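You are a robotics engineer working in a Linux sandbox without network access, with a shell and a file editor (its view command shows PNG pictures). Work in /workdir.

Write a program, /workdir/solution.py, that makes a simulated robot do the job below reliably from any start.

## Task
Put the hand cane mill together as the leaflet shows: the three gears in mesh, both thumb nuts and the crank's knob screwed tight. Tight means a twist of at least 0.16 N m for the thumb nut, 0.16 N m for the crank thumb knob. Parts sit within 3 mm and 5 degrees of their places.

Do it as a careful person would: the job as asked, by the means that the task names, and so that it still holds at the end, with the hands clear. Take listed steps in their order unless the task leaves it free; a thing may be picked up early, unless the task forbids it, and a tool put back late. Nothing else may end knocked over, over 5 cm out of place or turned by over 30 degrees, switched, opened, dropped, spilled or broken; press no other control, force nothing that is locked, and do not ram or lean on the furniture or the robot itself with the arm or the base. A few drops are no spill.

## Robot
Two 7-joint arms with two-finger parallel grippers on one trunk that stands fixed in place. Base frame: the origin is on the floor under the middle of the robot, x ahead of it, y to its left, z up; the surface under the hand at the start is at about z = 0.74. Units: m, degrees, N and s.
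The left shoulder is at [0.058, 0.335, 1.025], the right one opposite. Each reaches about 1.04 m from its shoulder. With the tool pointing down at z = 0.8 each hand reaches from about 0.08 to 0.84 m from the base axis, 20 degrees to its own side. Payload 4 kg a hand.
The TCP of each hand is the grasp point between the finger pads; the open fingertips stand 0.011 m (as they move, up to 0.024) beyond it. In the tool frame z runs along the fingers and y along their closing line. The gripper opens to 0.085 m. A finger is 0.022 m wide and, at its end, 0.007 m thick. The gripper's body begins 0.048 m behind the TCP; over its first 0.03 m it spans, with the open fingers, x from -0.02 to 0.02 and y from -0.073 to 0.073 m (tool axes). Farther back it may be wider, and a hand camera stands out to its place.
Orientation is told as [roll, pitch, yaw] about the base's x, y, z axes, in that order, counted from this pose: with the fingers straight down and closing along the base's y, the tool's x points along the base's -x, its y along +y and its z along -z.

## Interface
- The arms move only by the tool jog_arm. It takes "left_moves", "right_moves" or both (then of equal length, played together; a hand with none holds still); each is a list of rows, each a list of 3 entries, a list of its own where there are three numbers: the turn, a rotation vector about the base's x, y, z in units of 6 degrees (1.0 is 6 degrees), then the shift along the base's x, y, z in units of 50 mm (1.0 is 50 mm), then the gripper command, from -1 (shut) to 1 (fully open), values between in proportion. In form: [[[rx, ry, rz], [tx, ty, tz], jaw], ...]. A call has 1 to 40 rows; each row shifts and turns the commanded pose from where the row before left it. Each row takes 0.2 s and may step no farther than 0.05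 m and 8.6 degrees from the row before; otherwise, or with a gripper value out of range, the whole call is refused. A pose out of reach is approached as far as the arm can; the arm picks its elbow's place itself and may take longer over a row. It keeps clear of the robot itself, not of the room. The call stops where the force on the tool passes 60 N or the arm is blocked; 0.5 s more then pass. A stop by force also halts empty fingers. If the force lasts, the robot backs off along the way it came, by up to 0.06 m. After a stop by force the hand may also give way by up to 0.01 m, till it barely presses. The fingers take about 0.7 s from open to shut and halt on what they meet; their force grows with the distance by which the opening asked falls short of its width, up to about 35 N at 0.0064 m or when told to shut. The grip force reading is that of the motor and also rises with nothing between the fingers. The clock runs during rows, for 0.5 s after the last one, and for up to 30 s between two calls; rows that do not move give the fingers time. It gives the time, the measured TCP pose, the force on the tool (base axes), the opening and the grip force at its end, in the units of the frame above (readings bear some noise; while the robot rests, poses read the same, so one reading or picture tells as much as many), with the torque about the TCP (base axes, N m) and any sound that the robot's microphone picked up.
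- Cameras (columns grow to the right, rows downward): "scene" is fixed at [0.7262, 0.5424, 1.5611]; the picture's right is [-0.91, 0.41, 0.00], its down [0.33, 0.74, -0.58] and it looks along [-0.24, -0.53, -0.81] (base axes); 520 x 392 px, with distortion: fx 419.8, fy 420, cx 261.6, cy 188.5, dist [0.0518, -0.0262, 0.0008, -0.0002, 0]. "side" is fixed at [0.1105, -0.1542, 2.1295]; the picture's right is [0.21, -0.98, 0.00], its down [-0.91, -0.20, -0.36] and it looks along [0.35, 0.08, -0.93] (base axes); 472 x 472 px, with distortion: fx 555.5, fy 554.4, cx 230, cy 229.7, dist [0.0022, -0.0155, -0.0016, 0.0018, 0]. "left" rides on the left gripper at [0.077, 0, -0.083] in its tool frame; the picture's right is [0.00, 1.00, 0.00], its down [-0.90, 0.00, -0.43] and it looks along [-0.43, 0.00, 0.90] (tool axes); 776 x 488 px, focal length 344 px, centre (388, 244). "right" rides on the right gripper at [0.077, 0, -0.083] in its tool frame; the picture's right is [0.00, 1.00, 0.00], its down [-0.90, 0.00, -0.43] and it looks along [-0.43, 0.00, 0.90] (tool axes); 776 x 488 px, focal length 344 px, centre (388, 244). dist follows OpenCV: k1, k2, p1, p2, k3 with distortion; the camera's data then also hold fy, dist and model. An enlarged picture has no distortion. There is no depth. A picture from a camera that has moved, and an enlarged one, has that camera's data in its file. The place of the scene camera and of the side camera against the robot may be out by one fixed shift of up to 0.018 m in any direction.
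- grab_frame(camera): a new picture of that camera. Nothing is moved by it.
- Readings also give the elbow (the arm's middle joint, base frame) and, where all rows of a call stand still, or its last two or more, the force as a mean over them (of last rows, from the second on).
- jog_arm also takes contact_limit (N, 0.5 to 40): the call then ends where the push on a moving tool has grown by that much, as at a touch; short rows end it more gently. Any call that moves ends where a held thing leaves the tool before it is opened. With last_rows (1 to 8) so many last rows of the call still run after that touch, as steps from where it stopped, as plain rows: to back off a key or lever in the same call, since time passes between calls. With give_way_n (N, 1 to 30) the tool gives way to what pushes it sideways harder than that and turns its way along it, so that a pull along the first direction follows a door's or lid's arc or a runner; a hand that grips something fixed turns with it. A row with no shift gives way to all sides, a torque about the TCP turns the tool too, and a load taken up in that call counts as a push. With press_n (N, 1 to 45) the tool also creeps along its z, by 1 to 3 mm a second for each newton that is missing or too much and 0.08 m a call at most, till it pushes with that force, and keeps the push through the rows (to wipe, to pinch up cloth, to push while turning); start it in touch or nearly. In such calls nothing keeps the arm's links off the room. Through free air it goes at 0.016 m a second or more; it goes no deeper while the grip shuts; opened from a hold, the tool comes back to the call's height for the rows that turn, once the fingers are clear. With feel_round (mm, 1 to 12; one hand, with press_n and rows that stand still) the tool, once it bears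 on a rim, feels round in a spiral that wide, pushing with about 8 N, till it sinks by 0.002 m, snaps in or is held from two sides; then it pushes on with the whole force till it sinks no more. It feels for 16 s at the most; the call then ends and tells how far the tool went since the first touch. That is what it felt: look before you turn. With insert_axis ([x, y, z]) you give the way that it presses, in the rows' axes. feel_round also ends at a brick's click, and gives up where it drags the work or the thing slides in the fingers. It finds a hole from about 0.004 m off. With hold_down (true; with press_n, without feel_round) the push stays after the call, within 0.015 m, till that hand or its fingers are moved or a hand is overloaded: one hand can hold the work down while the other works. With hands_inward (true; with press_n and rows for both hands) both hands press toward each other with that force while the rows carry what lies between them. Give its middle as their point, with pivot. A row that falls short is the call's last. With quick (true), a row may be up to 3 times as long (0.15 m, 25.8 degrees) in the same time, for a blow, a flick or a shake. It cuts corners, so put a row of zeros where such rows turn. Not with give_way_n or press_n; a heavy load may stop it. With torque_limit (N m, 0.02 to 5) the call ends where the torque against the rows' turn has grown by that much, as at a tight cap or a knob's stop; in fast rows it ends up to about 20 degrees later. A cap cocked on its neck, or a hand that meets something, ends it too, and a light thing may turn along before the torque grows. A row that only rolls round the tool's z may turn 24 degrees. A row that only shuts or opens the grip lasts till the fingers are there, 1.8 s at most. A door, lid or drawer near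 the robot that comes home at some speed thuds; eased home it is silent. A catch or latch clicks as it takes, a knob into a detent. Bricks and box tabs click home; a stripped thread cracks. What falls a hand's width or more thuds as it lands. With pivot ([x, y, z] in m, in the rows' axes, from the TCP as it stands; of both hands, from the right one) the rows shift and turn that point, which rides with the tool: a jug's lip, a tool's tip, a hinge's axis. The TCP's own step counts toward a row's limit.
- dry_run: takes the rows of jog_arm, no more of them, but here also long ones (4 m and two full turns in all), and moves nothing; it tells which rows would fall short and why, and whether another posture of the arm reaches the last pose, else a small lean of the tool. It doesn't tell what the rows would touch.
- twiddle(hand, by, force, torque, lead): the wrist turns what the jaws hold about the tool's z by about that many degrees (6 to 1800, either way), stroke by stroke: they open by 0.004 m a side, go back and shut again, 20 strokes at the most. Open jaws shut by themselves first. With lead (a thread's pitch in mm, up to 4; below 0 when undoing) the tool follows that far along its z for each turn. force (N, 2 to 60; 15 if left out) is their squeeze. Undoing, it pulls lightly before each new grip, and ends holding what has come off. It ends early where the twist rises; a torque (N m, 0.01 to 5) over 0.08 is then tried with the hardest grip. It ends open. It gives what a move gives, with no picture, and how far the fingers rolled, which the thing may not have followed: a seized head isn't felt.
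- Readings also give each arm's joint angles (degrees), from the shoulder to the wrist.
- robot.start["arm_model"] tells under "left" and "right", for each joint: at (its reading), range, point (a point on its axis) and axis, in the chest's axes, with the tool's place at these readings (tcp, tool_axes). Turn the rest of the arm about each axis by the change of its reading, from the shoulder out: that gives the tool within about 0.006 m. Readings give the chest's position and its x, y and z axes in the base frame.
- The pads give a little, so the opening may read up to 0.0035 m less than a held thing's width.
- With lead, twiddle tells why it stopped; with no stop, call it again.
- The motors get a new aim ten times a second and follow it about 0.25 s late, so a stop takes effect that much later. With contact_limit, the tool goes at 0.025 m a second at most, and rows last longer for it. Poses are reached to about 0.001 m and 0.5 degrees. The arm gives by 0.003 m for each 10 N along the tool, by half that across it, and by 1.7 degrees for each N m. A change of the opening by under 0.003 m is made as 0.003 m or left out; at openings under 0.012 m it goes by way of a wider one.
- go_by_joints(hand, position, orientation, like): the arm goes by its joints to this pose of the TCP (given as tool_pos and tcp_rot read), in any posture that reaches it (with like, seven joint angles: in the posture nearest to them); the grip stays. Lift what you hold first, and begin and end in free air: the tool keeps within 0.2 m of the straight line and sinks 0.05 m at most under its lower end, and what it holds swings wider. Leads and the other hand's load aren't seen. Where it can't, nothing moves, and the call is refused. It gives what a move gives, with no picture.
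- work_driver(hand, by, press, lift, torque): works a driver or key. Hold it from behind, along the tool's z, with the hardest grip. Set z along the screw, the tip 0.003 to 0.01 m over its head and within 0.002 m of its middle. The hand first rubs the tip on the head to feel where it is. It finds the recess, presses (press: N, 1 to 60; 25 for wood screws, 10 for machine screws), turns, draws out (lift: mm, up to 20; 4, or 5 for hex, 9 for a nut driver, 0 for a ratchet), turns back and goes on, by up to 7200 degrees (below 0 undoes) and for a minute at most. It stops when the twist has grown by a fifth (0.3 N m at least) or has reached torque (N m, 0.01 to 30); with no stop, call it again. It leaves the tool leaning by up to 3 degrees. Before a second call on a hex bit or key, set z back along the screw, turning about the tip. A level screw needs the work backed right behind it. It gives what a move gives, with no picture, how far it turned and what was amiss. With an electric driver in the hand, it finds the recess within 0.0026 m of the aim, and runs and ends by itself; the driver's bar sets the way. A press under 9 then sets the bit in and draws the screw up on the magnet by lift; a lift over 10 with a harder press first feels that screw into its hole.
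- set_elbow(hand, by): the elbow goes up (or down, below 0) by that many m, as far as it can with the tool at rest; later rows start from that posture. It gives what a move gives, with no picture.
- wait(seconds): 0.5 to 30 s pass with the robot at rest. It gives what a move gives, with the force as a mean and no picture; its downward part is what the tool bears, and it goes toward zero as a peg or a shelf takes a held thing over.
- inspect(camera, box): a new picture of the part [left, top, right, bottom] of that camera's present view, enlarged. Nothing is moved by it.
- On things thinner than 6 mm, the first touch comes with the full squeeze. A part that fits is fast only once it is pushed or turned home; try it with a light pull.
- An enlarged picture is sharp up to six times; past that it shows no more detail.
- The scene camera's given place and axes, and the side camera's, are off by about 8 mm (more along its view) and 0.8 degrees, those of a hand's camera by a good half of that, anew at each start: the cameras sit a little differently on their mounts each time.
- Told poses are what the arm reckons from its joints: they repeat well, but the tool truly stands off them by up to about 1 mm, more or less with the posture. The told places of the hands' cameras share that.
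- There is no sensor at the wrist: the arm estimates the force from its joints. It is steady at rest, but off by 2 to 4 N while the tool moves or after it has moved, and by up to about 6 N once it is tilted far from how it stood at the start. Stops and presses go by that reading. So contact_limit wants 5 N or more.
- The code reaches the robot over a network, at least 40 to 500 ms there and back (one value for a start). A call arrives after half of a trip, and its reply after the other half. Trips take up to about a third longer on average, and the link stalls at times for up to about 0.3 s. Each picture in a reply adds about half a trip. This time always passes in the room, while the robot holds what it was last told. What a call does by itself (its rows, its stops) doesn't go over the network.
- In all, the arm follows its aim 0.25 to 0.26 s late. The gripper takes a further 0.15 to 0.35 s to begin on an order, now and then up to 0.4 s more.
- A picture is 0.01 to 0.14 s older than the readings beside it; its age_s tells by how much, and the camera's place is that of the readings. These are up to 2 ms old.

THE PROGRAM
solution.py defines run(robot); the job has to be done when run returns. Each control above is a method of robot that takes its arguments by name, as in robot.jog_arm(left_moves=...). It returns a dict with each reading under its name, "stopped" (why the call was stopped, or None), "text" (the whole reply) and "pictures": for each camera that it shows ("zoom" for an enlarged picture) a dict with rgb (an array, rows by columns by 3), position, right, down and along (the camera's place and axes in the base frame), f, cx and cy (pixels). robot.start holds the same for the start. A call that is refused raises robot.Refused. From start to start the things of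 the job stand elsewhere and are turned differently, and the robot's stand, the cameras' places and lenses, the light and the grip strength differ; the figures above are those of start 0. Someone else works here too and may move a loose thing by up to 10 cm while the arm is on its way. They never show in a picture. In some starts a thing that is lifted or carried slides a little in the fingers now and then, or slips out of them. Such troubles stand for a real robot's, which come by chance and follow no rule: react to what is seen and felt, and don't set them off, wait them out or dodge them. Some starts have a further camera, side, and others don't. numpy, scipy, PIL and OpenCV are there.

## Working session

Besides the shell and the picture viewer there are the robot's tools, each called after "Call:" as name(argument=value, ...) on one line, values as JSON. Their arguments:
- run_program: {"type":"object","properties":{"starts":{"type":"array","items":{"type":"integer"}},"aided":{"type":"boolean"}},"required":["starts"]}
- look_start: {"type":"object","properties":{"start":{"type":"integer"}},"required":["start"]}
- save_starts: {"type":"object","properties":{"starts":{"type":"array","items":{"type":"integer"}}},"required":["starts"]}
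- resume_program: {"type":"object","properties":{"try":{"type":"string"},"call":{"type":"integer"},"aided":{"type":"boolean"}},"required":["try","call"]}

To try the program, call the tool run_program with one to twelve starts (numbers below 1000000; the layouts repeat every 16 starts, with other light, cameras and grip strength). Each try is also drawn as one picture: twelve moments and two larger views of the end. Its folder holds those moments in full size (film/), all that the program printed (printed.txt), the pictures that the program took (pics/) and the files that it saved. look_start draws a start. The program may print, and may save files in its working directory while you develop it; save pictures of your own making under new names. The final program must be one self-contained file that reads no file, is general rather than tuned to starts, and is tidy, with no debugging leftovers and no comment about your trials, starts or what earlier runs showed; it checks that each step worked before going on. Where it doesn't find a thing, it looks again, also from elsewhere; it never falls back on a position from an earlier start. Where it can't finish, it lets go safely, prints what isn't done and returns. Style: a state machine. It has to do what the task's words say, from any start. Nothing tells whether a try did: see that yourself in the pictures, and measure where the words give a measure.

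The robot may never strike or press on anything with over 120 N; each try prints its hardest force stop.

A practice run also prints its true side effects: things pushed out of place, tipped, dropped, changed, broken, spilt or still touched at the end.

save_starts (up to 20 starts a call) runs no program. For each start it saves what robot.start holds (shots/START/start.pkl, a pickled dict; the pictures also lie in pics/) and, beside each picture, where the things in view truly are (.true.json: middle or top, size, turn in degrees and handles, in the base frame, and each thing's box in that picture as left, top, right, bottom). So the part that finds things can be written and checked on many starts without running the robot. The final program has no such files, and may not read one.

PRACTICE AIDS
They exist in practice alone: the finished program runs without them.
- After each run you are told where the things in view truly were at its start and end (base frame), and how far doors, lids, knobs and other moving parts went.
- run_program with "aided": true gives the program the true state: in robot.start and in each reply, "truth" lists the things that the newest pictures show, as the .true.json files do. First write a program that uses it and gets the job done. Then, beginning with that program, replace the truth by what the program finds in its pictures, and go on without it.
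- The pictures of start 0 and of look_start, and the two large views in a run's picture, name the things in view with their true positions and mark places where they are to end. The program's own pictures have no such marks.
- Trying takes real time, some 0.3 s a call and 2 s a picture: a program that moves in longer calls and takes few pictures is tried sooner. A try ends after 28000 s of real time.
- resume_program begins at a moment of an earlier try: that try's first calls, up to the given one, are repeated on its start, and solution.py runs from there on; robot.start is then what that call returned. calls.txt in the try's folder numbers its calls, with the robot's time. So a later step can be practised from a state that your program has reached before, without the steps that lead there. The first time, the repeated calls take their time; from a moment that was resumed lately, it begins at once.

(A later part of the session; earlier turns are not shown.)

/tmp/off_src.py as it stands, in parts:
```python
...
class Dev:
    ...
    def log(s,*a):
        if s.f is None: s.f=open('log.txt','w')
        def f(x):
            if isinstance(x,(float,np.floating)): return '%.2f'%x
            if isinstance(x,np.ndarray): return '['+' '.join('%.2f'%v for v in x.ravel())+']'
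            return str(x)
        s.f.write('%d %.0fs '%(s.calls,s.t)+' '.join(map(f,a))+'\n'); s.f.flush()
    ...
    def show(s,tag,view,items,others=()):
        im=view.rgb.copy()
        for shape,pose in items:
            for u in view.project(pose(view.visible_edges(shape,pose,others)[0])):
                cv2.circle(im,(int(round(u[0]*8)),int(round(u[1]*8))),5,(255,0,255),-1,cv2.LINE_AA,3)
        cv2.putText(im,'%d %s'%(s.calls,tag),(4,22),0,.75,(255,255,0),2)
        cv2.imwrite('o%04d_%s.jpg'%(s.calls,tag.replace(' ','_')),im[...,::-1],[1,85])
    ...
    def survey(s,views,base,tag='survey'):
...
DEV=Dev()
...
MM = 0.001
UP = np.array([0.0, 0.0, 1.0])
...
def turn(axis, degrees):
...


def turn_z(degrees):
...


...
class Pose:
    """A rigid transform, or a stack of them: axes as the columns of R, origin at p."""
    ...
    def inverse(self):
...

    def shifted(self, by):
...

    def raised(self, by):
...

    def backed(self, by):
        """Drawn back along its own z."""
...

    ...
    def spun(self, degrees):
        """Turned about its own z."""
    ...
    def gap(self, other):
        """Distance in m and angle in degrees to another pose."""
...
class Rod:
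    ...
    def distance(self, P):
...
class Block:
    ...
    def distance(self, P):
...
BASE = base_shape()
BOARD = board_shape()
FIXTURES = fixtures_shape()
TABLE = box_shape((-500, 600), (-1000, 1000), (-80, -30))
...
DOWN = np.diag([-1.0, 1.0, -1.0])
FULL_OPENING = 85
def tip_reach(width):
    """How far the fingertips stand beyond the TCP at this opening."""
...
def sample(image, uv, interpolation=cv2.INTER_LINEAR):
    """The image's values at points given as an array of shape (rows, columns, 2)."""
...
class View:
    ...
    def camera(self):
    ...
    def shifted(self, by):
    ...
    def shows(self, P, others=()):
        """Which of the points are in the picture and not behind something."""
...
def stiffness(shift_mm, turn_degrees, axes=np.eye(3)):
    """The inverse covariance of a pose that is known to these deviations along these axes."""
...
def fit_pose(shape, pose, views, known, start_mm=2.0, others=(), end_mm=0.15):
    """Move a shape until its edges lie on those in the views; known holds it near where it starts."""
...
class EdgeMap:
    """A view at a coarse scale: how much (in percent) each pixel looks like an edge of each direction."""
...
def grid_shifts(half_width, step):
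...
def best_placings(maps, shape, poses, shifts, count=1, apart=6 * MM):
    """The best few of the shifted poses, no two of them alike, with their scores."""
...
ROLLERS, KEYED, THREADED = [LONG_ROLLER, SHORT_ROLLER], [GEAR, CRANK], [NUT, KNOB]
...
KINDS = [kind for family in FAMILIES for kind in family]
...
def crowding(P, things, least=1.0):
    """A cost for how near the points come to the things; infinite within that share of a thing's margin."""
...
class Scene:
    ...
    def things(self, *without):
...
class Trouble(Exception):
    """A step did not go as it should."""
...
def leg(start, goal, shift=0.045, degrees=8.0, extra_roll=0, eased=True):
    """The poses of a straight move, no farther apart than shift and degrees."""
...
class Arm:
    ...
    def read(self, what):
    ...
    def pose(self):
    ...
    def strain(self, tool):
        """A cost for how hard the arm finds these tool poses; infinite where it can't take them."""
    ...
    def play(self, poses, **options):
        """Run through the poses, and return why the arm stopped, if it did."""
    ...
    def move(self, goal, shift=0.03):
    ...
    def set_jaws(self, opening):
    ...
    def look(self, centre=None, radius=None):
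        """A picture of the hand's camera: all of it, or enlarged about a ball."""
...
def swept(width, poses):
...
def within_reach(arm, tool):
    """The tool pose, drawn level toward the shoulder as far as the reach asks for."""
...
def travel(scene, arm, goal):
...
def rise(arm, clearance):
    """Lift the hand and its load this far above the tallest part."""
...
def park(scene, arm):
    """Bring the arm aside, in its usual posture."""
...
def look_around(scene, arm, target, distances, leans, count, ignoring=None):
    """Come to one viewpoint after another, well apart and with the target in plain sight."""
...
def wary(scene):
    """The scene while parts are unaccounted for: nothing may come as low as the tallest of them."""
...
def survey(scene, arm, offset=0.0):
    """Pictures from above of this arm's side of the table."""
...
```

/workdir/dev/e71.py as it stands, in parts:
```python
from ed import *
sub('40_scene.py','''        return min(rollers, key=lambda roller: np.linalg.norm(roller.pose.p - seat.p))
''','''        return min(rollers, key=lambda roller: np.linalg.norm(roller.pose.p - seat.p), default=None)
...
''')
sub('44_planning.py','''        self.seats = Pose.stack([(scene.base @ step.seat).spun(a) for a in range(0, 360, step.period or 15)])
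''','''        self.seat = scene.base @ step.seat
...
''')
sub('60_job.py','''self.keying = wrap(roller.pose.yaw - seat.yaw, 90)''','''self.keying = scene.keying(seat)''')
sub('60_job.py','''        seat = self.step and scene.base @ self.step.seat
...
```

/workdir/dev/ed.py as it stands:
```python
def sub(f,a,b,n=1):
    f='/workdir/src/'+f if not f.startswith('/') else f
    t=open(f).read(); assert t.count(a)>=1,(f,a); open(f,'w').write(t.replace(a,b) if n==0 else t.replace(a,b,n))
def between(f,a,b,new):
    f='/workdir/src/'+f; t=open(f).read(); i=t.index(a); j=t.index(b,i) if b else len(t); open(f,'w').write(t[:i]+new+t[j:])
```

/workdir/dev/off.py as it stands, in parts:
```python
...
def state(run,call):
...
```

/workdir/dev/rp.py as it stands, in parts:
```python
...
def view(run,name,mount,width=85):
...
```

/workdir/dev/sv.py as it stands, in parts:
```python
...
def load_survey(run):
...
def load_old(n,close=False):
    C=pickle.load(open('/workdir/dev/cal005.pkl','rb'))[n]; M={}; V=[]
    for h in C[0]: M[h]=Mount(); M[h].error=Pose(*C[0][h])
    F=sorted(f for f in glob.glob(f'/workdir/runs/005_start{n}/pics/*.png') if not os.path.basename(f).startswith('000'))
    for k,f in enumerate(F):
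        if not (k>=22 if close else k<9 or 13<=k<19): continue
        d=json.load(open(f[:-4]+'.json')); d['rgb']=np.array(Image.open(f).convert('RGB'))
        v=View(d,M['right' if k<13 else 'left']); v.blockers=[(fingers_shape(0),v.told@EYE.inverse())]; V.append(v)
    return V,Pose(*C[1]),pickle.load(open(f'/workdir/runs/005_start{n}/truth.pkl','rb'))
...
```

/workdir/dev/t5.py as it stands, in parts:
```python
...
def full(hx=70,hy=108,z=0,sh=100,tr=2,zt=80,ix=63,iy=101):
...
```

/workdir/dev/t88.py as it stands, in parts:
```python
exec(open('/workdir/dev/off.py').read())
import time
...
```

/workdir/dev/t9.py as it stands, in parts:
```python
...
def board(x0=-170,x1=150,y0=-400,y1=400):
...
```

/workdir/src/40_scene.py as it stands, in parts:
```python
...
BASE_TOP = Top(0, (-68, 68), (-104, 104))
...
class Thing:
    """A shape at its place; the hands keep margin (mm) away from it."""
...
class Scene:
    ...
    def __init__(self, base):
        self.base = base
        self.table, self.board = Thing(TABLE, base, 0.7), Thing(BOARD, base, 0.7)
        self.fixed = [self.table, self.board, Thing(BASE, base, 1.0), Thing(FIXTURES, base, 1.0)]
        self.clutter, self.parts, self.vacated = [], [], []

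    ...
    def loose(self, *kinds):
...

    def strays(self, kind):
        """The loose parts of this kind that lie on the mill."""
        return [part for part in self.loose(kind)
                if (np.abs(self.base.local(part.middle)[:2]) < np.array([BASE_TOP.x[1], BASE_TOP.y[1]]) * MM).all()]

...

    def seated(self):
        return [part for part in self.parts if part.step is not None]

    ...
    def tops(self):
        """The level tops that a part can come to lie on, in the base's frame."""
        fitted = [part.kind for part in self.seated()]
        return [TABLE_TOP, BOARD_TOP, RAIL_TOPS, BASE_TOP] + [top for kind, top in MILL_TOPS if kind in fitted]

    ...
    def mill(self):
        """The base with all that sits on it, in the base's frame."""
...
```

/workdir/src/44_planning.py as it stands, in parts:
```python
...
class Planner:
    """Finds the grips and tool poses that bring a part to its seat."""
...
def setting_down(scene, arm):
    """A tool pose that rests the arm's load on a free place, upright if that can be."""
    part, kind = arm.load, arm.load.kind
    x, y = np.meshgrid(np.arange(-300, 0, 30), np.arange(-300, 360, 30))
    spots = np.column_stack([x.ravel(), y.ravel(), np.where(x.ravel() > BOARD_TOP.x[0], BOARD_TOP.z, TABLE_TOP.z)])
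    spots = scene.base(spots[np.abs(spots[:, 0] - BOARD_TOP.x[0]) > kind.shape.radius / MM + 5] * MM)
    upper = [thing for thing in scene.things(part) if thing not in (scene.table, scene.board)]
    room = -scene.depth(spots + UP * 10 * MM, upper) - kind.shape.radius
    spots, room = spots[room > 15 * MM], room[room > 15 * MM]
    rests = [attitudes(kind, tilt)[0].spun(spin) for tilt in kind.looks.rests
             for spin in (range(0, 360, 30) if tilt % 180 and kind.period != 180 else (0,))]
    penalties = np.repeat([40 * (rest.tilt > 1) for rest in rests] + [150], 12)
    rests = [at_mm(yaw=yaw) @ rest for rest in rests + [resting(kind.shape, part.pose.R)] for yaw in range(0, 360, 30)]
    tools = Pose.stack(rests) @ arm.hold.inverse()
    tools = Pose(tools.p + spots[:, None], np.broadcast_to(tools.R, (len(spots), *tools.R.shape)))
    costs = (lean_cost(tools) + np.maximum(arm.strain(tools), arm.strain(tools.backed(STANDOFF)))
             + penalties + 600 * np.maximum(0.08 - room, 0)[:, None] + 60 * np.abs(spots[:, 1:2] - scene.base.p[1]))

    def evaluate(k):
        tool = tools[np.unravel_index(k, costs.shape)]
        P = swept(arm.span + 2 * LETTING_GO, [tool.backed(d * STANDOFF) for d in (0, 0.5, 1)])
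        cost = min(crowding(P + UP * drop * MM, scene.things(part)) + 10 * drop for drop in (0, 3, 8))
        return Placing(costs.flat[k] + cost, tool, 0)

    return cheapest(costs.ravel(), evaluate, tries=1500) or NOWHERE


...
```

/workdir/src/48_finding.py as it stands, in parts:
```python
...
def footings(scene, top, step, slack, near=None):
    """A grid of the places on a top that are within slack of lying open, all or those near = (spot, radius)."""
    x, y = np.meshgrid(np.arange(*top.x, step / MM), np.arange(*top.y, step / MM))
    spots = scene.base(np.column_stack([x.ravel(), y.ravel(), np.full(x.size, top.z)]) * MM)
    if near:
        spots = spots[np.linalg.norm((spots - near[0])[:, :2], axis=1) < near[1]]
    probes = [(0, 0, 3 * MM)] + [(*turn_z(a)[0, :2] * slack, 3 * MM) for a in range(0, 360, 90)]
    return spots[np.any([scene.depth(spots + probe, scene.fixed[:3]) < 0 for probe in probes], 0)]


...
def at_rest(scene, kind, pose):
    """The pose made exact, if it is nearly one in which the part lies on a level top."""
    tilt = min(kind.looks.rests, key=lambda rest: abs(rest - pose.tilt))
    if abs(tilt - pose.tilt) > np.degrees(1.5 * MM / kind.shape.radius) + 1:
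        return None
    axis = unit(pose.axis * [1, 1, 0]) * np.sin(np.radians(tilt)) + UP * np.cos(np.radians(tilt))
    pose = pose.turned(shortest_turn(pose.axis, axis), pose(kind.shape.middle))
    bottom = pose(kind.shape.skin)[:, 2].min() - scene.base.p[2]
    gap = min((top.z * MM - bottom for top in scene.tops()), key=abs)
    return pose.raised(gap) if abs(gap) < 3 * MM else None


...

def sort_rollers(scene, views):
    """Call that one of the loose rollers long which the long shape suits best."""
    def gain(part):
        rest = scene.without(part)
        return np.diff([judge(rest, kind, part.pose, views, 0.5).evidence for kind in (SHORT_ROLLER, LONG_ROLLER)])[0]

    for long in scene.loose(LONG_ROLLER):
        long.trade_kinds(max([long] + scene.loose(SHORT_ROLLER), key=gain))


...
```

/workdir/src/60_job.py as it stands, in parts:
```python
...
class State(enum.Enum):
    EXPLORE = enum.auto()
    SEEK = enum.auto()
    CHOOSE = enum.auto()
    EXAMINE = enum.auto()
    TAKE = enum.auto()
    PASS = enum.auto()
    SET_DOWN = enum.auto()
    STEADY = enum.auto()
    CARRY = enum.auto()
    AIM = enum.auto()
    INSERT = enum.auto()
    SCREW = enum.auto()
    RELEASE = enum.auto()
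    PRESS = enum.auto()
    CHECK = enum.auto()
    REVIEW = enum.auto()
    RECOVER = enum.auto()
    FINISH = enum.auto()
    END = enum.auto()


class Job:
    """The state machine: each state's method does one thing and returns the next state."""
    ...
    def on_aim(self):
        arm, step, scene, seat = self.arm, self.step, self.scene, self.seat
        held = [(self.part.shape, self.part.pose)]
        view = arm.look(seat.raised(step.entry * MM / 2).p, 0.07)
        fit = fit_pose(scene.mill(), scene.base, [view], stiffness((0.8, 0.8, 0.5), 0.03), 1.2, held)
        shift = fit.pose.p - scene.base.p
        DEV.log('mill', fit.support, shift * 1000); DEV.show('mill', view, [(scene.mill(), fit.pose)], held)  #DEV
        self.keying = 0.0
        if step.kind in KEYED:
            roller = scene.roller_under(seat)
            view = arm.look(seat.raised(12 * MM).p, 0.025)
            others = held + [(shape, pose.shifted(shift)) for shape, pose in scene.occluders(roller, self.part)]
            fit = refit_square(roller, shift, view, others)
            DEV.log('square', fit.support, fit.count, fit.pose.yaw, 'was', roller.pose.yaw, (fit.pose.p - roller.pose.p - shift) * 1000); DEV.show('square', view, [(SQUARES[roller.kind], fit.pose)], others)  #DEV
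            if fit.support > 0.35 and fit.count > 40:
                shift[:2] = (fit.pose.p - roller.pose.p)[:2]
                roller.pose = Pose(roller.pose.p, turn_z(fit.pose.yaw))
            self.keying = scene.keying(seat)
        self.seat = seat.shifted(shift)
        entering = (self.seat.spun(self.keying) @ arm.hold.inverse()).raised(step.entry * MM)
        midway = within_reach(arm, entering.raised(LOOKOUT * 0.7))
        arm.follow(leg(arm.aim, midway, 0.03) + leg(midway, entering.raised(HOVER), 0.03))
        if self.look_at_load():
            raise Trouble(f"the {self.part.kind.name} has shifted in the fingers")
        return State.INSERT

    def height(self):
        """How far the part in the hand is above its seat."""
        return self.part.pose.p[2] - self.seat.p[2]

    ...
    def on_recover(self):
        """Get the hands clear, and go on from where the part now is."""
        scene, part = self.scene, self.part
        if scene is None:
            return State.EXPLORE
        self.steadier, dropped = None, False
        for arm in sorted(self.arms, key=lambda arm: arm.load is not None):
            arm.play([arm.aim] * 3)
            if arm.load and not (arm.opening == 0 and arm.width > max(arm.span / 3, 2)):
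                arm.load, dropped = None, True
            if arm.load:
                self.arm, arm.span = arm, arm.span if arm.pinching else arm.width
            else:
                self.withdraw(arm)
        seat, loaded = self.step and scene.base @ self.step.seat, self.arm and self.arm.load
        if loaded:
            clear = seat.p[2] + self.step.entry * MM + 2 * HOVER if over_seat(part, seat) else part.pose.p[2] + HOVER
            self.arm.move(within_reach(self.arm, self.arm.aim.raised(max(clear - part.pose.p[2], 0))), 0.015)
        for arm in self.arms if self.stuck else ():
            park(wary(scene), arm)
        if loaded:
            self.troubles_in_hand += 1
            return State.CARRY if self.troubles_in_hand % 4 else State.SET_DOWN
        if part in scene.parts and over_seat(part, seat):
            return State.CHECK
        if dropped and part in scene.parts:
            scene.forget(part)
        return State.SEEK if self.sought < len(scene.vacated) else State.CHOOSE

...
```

```bash
cd /workdir; cat > /tmp/e2.py <<'EOF'
import sys; sys.path.insert(0,'/workdir/dev')
from ed import *
sub('40_scene.py','''        self.table, self.board = Thing(TABLE, base, 0.7), Thing(BOARD, base, 0.7)
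        self.fixed = [self.table, self.board, Thing(BASE, base, 1.0), Thing(FIXTURES, base, 1.0)]
''','''        self.table, self.board = Thing(TABLE, base, 0.7), Thing(BOARD, base, 0.7)
        self.fixed = [self.table, self.board, Thing(BASE, base, 1.0), Thing(FIXTURES, base, 1.0)]
''')
sub('40_scene.py','''    def strays(self, kind):
        """The loose parts of this kind that lie on the mill."""
        return [part for part in self.loose(kind)
''','''    def strays(self, *kinds):
        """The loose parts of these kinds that lie on the mill."""
        return [part for part in self.loose(*kinds)
''')
sub('40_scene.py','''    def seated(self):
''','''    def move_mill(self, base):
        """Note that the base has come to stand elsewhere, with all that is on it."""
        for part in self.seated() + self.strays(*KINDS):
            part.pose = base @ self.base.inverse() @ part.pose
        self.base = self.fixed[2].pose = base

    def seated(self):
''')
sub('40_scene.py','''        """The level tops that a part can come to lie on, in the base's frame."""''','''        """The level tops that a part can come to lie on: the mill's in the base's frame, the lower in the board's."""''')
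sub('48_finding.py','''    spots = scene.base(np.column_stack([x.ravel(), y.ravel(), np.full(x.size, top.z)]) * MM)
''','''    frame = scene.base if top.z >= BASE_TOP.z else scene.board.pose
    spots = frame(np.column_stack([x.ravel(), y.ravel(), np.full(x.size, top.z)]) * MM)
''')
sub('44_planning.py','spots = scene.base(spots[np.abs(','spots = scene.board.pose(spots[np.abs(')
sub('48_finding.py','''def sort_rollers(''','''def find_mill(scene, views):
    """The fit of the mill, wherever near its old place it has been pushed."""
    maps = [EdgeMap(view, np.linalg.norm(view.camera.p - scene.base.p), 2 * MM) for view in views]
    turned = [scene.base.spun(yaw) for yaw in range(-44, 45, 2)]
    poses = [pose for _, pose in best_placings(maps, BASE, turned, grid_shifts(0.12, 3 * MM), 8, 6 * MM)]
    level = stiffness((4, 4, 0.05), (0.01, 0.01, 2))
    fits = [fit_pose(scene.mill(), pose, views, level, 2.5, end_mm=0.3) for pose in [scene.base, *poses]]
    return max(fits, key=lambda fit: fit.support)


def sort_rollers(''')
sub('60_job.py','''    INSERT = enum.auto()
''','''    RELOCATE = enum.auto()
    INSERT = enum.auto()
''')
sub('60_job.py','''        self.keying = 0.0
        if step.kind in KEYED:
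            roller''','''        if fit.support < 0.2 and self.troubles_in_hand < 2:
            raise Trouble("the mill doesn't show where it was")
        self.keying = 0.0
        if step.kind in KEYED:
            roller''')
sub('60_job.py','''    def height(self):
''','''    def on_relocate(self):
        """Have the free hand look whether the mill has been pushed."""
        scene, arm, middle = self.scene, self.arm.other, self.scene.base.p
        rise(self.arm, 35 * MM)
        park(wary(scene), self.arm)
        arm.set_jaws(FULL_OPENING)
        views = [arm.look().shifted(-arm.bias) for _ in look_around(wary(scene), arm, middle, (0.3, 0.35), (0, 20), 3)]
        fit = find_mill(scene, views)
        DEV.log('relocated', fit.support, (fit.pose.p - middle) * 1000, fit.pose.yaw - scene.base.yaw); DEV.survey(views, scene.base, 'mill'); DEV.show('mill', views[0], [(scene.mill(), fit.pose)])  #DEV
        if fit.support < 0.3:
            raise Trouble("the mill is nowhere to be seen")
        if (scene.base.gap(fit.pose) > (2 * MM, 0.6)).any():
            scene.move_mill(Pose((*fit.pose.p[:2], middle[2]), turn_z(fit.pose.yaw)))
            self.planner = Planner(scene, self.step)
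        return State.CARRY

    def height(self):
''')
sub('60_job.py','''            return State.CARRY if self.troubles_in_hand % 4 else State.SET_DOWN
''','''            return {2: State.RELOCATE, 0: State.SET_DOWN}.get(self.troubles_in_hand % 4, State.CARRY)
''')
EOF
python3 /tmp/e2.py; cat > dev/t89.py <<'EOF'
import sys; sys.path.insert(0,'/workdir/dev')
from sv import *
import time,random
rng=np.random.default_rng(1)
F=sorted(glob.glob('/workdir/runs/02[57]_start*/survey*.pkl'))+sorted(glob.glob('/workdir/runs/031_start1[45][19]/survey*.pkl'))
random.seed(2); F=[f for f in F if 'survey00' not in f]
sel=random.sample(F[:-16],int(sys.argv[1]))+F[-14:][::4]
for f in sel:
    run=f.split('/')[3]; call=int(f[-8:-4])
    c=sorted(int(os.path.basename(g)[1:5]) for g in glob.glob(f'/workdir/runs/{run}/s[0-9]*.pkl'))
    c=max(x for x in c if x<=call)
    try: job=state(run,c)
    except Exception as e: print(run,'load',e); continue
    sc=job.scene; V,b,_=load_survey(f.split('runs/')[1])
    V=[v for v in V if v.shows(sc.base(BASE.flesh)).mean()>0.8 and np.linalg.norm(v.camera.p-sc.base.p)<0.45][:3]
    if len(V)<2: continue
    true=sc.base; sc.fixed[2].shape=BASE
    sc.move_mill(true.shifted(np.append(rng.uniform(-.07,.07,2),0)).spun(rng.uniform(-25,25)))
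    t=time.time(); fit=find_mill(sc,V)
    print(run,call,'seated',len(sc.seated()),'views',len(V),'support %.2f'%fit.support,(fit.pose.p-true.p)*1000,'%.2f'%(fit.pose.yaw-true.yaw),'%.0fs'%(time.time()-t),flush=True)
EOF
python3 dev/t89.py 45 2>&1 | tail -40
```

```text
031_start149 138 seated 0 views 3 support 0.54 [ 0.222  0.182 -0.044] -0.18 1s
025_start165 124 seated 0 views 3 support 0.65 [-0.397  0.692 -0.073] -0.11 1s
025_start162 445 seated 6 views 3 support 0.42 [0.296 0.902 0.006] -0.06 4s
027_start188 782 seated 12 views 3 support 0.52 [ 1.053 -0.182  0.049] -0.07 6s
025_start166 804 seated 12 views 3 support 0.55 [0.287 0.002 0.034] -0.04 7s
027_start187 1357 seated 14 views 3 support 0.45 [ 0.412  0.428 -0.107] 0.12 11s
027_start186 283 seated 0 views 2 support 0.75 [ 0.154 -0.307 -0.039] -0.07 1s
025_start170 546 seated 3 views 3 support 0.67 [0.121 0.067 0.038] 0.03 2s
025_start168 541 seated 7 views 3 support 0.50 [1.498 0.912 0.003] -0.00 5s
027_start183 381 seated 4 views 3 support 0.44 [ 0.532 -0.239  0.012] -0.19 3s
027_start186 365 seated 0 views 3 support 0.67 [-0.281 -0.147  0.028] 0.03 1s
027_start185 741 seated 10 views 3 support 0.49 [0.601 0.248 0.058] 0.23 7s
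025_start175 612 seated 10 views 3 support 0.50 [1.387 0.495 0.056] -0.04 7s
027_start186 1390 seated 15 views 3 support 0.43 [ 1.924  0.793 -0.058] -0.02 12s
027_start178 297 seated 4 views 3 support 0.55 [0.575 0.519 0.06 ] -0.18 2s
025_start173 804 seated 13 views 2 support 0.15 [ 6.596  0.226 -0.011] 0.22 3s
027_start179 422 seated 5 views 3 support 0.50 [ 0.209 -0.002  0.032] 0.23 3s
027_start177 950 seated 6 views 3 support 0.44 [0.6   0.51  0.006] -0.12 3s
027_start187 1291 seated 14 views 3 support 0.46 [ 0.411  0.219 -0.083] -0.06 10s
025_start173 534 seated 10 views 3 support 0.55 [ 0.709  0.123 -0.077] -0.01 6s
027_start177 719 seated 6 views 3 support 0.43 [ 0.754  0.698 -0.015] -0.18 3s
027_start177 154 seated 1 views 2 support 0.53 [ 1.117 -1.724  0.044] 0.11 1s
027_start178 873 seated 14 views 3 support 0.52 [1.208 0.79  0.027] 0.07 8s
027_start179 556 seated 5 views 3 support 0.52 [0.371 0.114 0.037] 0.20 3s
025_start166 938 seated 13 views 3 support 0.57 [0.325 0.    0.077] 0.06 8s
027_start186 894 seated 7 views 3 support 0.51 [ 1.927  0.463 -0.018] 0.32 5s
031_start149 296 seated 0 views 3 support 0.54 [-36.445  -0.767  -0.039] 17.98 2s
031_start149 440 seated 0 views 3 support 0.56 [-36.484  -0.936  -0.047] 18.03 2s
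031_start151 279 seated 0 views 3 support 0.56 [-37.022  -7.957  -0.188] 19.99 2s
031_start151 420 seated 0 views 3 support 0.63 [-36.457  -8.173   0.011] 20.15 1s
```

```bash
cd /workdir; python3 - <<'EOF'
import sys; sys.path.insert(0,'/workdir/dev')
from ed import *
sub('60_job.py','(2 * MM, 0.6)).any()','(3 * MM, 0.6)).any()')
EOF
cat > dev/push.py <<'EOF'
import random
_choose=Job.on_choose
def on_choose(job):
    if 'rng' not in DEV.__dict__:
        DEV.rng=random.Random(int(job.link.robot.start['pictures']['left']['rgb'].astype(np.int64).sum()))
        DEV.push_at=DEV.rng.choice([1,3,5,7,9,10,12,13,15,99,99,99])
        DEV.log('PUSH AT',DEV.push_at)
    scene=job.scene
    if len(scene.seated())>=DEV.push_at:
        DEV.push_at=99; far=DEV.rng.uniform(12,30)*MM; options=[]
        for (x,y),way in [((68,y),(-1,0,0)) for y in (-45,45,0)]+[((x,s*104),(0,-s,0)) for x in (-30,30) for s in (-1,1)]+[((-68,y),(1,0,0)) for y in (-45,45)]:
            way=scene.base.R@np.array(way,float)
            for yaw in range(0,360,90):
                for lean in (0,15):
                    R=turn(np.cross(way,UP),lean)@scene.base.R@turn_z(yaw)@DOWN
                    tool=Pose(scene.base(np.array([x,y,-14])*MM)-way*22*MM,R).backed(tip_reach(0)*MM)
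                    end=tool.shifted(way*(11*MM+far))
                    for arm in job.arms:
                        c=float(arm.strain(tool)+arm.strain(end)+arm.strain(tool.raised(0.12)))+DEV.rng.uniform(0,30)+60*(way[0]>.5)
                        if c<200: options.append((c,arm,tool,end,way))
        options.sort(key=lambda o:o[0])
        for c,arm,tool,end,way in options:
            near=crowding(swept(0,[tool.raised(h) for h in (0,.03,.06,.12)]+[tool.shifted(way*8*MM)]),scene.things())
            ahead=[t for t in scene.loose(*KINDS)+[scene.fixed[3]] if t.distance(scene.base(BASE.skin)+way*far+UP*3*MM)<12*MM]
            if np.isfinite(near) and not ahead:
                park(scene,arm.other); arm.set_jaws(0); travel(scene,arm,tool.raised(0.06)); arm.move(tool,0.02)
                s=arm.play(leg(arm.aim,end,0.004,eased=False)+[end]*2); DEV.log('PUSHED',way,far*1000,s,arm.read('ft_force'))
                arm.move(arm.aim.shifted(-way*10*MM)); arm.move(within_reach(arm,arm.aim.raised(0.16))); print('PUSHED',len(scene.seated()),way.round(1),round(far*1000))
                break
        else: DEV.log('NO PUSH',len(options)); DEV.push_at=len(scene.seated())+1
    return _choose(job)
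Job.on_choose=on_choose
EOF
python3 dev/build.py dev/push.py; python3 dev/lint.py | tail -5; cat > /tmp/t.py <<'EOF'
exec(open('/workdir/dev/off.py').read())
exec(open('/workdir/dev/push.py').read().replace('return _choose(job)','return None'))
import random
class Stop(Exception): pass
def park(*a): raise Stop
for run in ('027_start178','027_start185','027_start186'):
    C=sorted(int(os.path.basename(f)[1:5]) for f in glob.glob(f'/workdir/runs/{run}/s[0-9]*.pkl'))
    for c in C[8::len(C)//5]:
        job=state(run,c); job.scene.fixed[2].shape=BASE; DEV.rng=random.Random(c); DEV.push_at=0
        try: on_choose(job)
        except Stop: print(run,c,len(job.scene.seated()),'push possible')
EOF
python3 /tmp/t.py
```

```text
3039 lines 143531 bytes
once persistent_load
once __getitem__
once __matmul__
once __call__
["        DEV.log('pads', fit.support, tool.local(fit.pose.p) * 1000)  #DEV", "        DEV.log('calib', len(self.sightings), len(self.anchors), 'mount', self.mount.error.p * 1000, rotvec(self.mount.error.R), 'base', self.base.p * 1000, self.base.yaw, 'discord', np.sqrt(np.mean(best.fun[:-6] ** 2)))  #DEV", "# seat: the part's place on the base; entry: how far above it (mm) the part first meets the mill;", '# period: the turn about its axis after which the seat is the same (0 where any turn will do).', '        DEV.called(control, arguments, reply)  #DEV', "    DEV.log('   held', int(np.argmax(ratings)), 'ratings', np.array(ratings), 'best', best.support, best.count, (best.pose.p - part.pose.p) @ tool.R * 1000, rotvec(best.pose.R @ part.pose.R.T) @ tool.R)  #DEV", "    DEV.log('sitting', home.support, home.count, (home.pose.p - seat.p) * 1000, 'yaw', home.pose.yaw, 'higher', best.support, (best.pose.p - seat.p) * 1000); [DEV.show('check', v, [(part.shape, home.pose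)], others) for v in aligned]  #DEV", "    DEV.log('leaflet', fit.support, scene.base.local(fit.pose.p) * 1000, fit.pose.yaw)  #DEV", "            DEV.log('cloth', np.array(middle), length, width, yaw)  #DEV", "            DEV.log('found', kind.name, score, pose(kind.shape.middle) * 1000, 'tilt', pose.tilt)  #DEV", "                DEV.log('  search', kind.name, ways.__name__, np.array(sorted((f.score for f in found), reverse=True)[:10]), 'cpu %.0f' % (time.process_time() - DEV.t0))  #DEV", "                DEV.log('absent', part.kind.name, part.middle * 1000, fit.support, colour_share(part.kind, fit.pose, clear, others))  #DEV", "    DEV.log('   squares', kind.name, np.array([f.support for f in fits]))  #DEV", "    DEV.log('   identify', ' | '.join('%s %.2f %.0f t%.0f' % (f.kind.name[0], f.score, f.evidence, f.pose.tilt) for f in sorted(found, key=lambda f: -f.score)[:7]))  #DEV", "        DEV.log('parked', arm.name, arm.read('joint angles'))  #DEV", "        DEV.log('unfolded', arm.name, arm.read('joint angles'))  #DEV", "        DEV.log('base', fit.support, fit.pose.p * 1000, fit.pose.yaw)  #DEV", "        state = DEV.__dict__.get('first', state)  #DEV", '            DEV.enter(self, state)  #DEV', "                DEV.log('TROUBLE', trouble if isinstance(trouble, Trouble) else __import__('traceback').format_exc())  #DEV", '        DEV.survey(views, base)  #DEV', '        DEV.survey(views, self.scene.base)  #DEV', "            DEV.log('plan', self.step.kind.name, self.arm.name, 'cost', self.taking.cost, 'width', self.taking.grip.width, self.taking.grip.opening, 'lean', angle_between((self.part.pose @ self.taking.grip.tool).axis, -UP), 'at', self.part.middle * 1000, 'tilt', self.part.pose.tilt)  #DEV", "        DEV.log('examined', found.kind.name, found.score, (found.pose(found.kind.shape.middle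) - part.middle) * 1000, 'tilt', found.pose.tilt); [DEV.show('exam%d' % k, v, [(found.kind.shape, found.pose)], scene.occluders(part)) for k, v in enumerate(close)]; DEV.survey(close, scene.base, 'exam')  #DEV", "        DEV.log('refit', fit.support, (fit.pose.p - part.pose.p) * 1000, rotvec(fit.pose.R @ part.pose.R.T)); DEV.show('take', view, [(part.shape, fit.pose)])  #DEV", "        DEV.log('shut', arm.read('gripper_width') * 1000, arm.read('grip_force'), tool.local(arm.pose.p) * 1000, arm.read('ft_force'))  #DEV", "        DEV.show('hold', view, [(part.shape, fit.pose)])  #DEV", "        DEV.log('meeting', meeting.cost, meeting.grip.width, meeting.pose.p * 1000, (meeting.pose @ giver.hold.inverse()).axis, (meeting.pose @ meeting.grip.tool).axis)  #DEV", "        DEV.log('steady', arm.read('gripper_width') * 1000, tool.axis, tool.R[:, 0], arm.read('ft_force'))  #DEV", "        DEV.log('placing', self.placing.cost, self.placing.drop * 1000)  #DEV", "        DEV.log('mill', fit.support, shift * 1000); DEV.show('mill', view, [(scene.mill(), fit.pose)], held)  #DEV", "            DEV.log('square', fit.support, fit.count, fit.pose.yaw, 'was', roller.pose.yaw, (fit.pose.p - roller.pose.p - shift) * 1000); DEV.show('square', view, [(SQUARES[roller.kind], fit.pose)], others)  #DEV", "        DEV.log('relocated', fit.support, (fit.pose.p - middle) * 1000, fit.pose.yaw - scene.base.yaw); DEV.survey(views, scene.base, 'mill'); DEV.show('mill', views[0], [(scene.mill(), fit.pose)])  #DEV", "            DEV.log('down', 'left', self.height() * 1000, 'xy', (self.part.pose.p - self.seat.p)[:2] * 1000, 'force', self.arm.read('ft_force'))  #DEV", "        DEV.log('anew', angle_between(arm.pose.axis, -UP), arm.read('gripper_width') * 1000, (arm.pose(arm.hold(self.part.shape.middle)) - self.seat(self.part.shape.middle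)) * 1000, arm.read('ft_force'))  #DEV", "        DEV.log('press touch', arm.name, (arm.pose.p - tool.p) * 1000, arm.read('ft_force'))  #DEV", "            DEV.log('pressed', (arm.pose.p - tool.p) * 1000, arm.read('ft_force'))  #DEV", "            DEV.log('press touch', (arm.pose.p - tool.p) * 1000, arm.read('ft_force'))  #DEV"]
027_start178 131 1 push possible
027_start178 323 4 push possible
027_start178 495 8 push possible
027_start178 680 12 push possible
027_start178 939 14 push possible
027_start185 144 0 push possible
027_start185 341 3 push possible
027_start185 564 6 push possible
027_start185 719 10 push possible
027_start185 943 13 push possible
027_start186 136 0 push possible
027_start186 659 2 push possible
027_start186 868 7 push possible
027_start186 1108 9 push possible
027_start186 1313 13 push possible
```

```bash
cd /workdir; cp -r src bak/src_j
```

```text
(no output)
```

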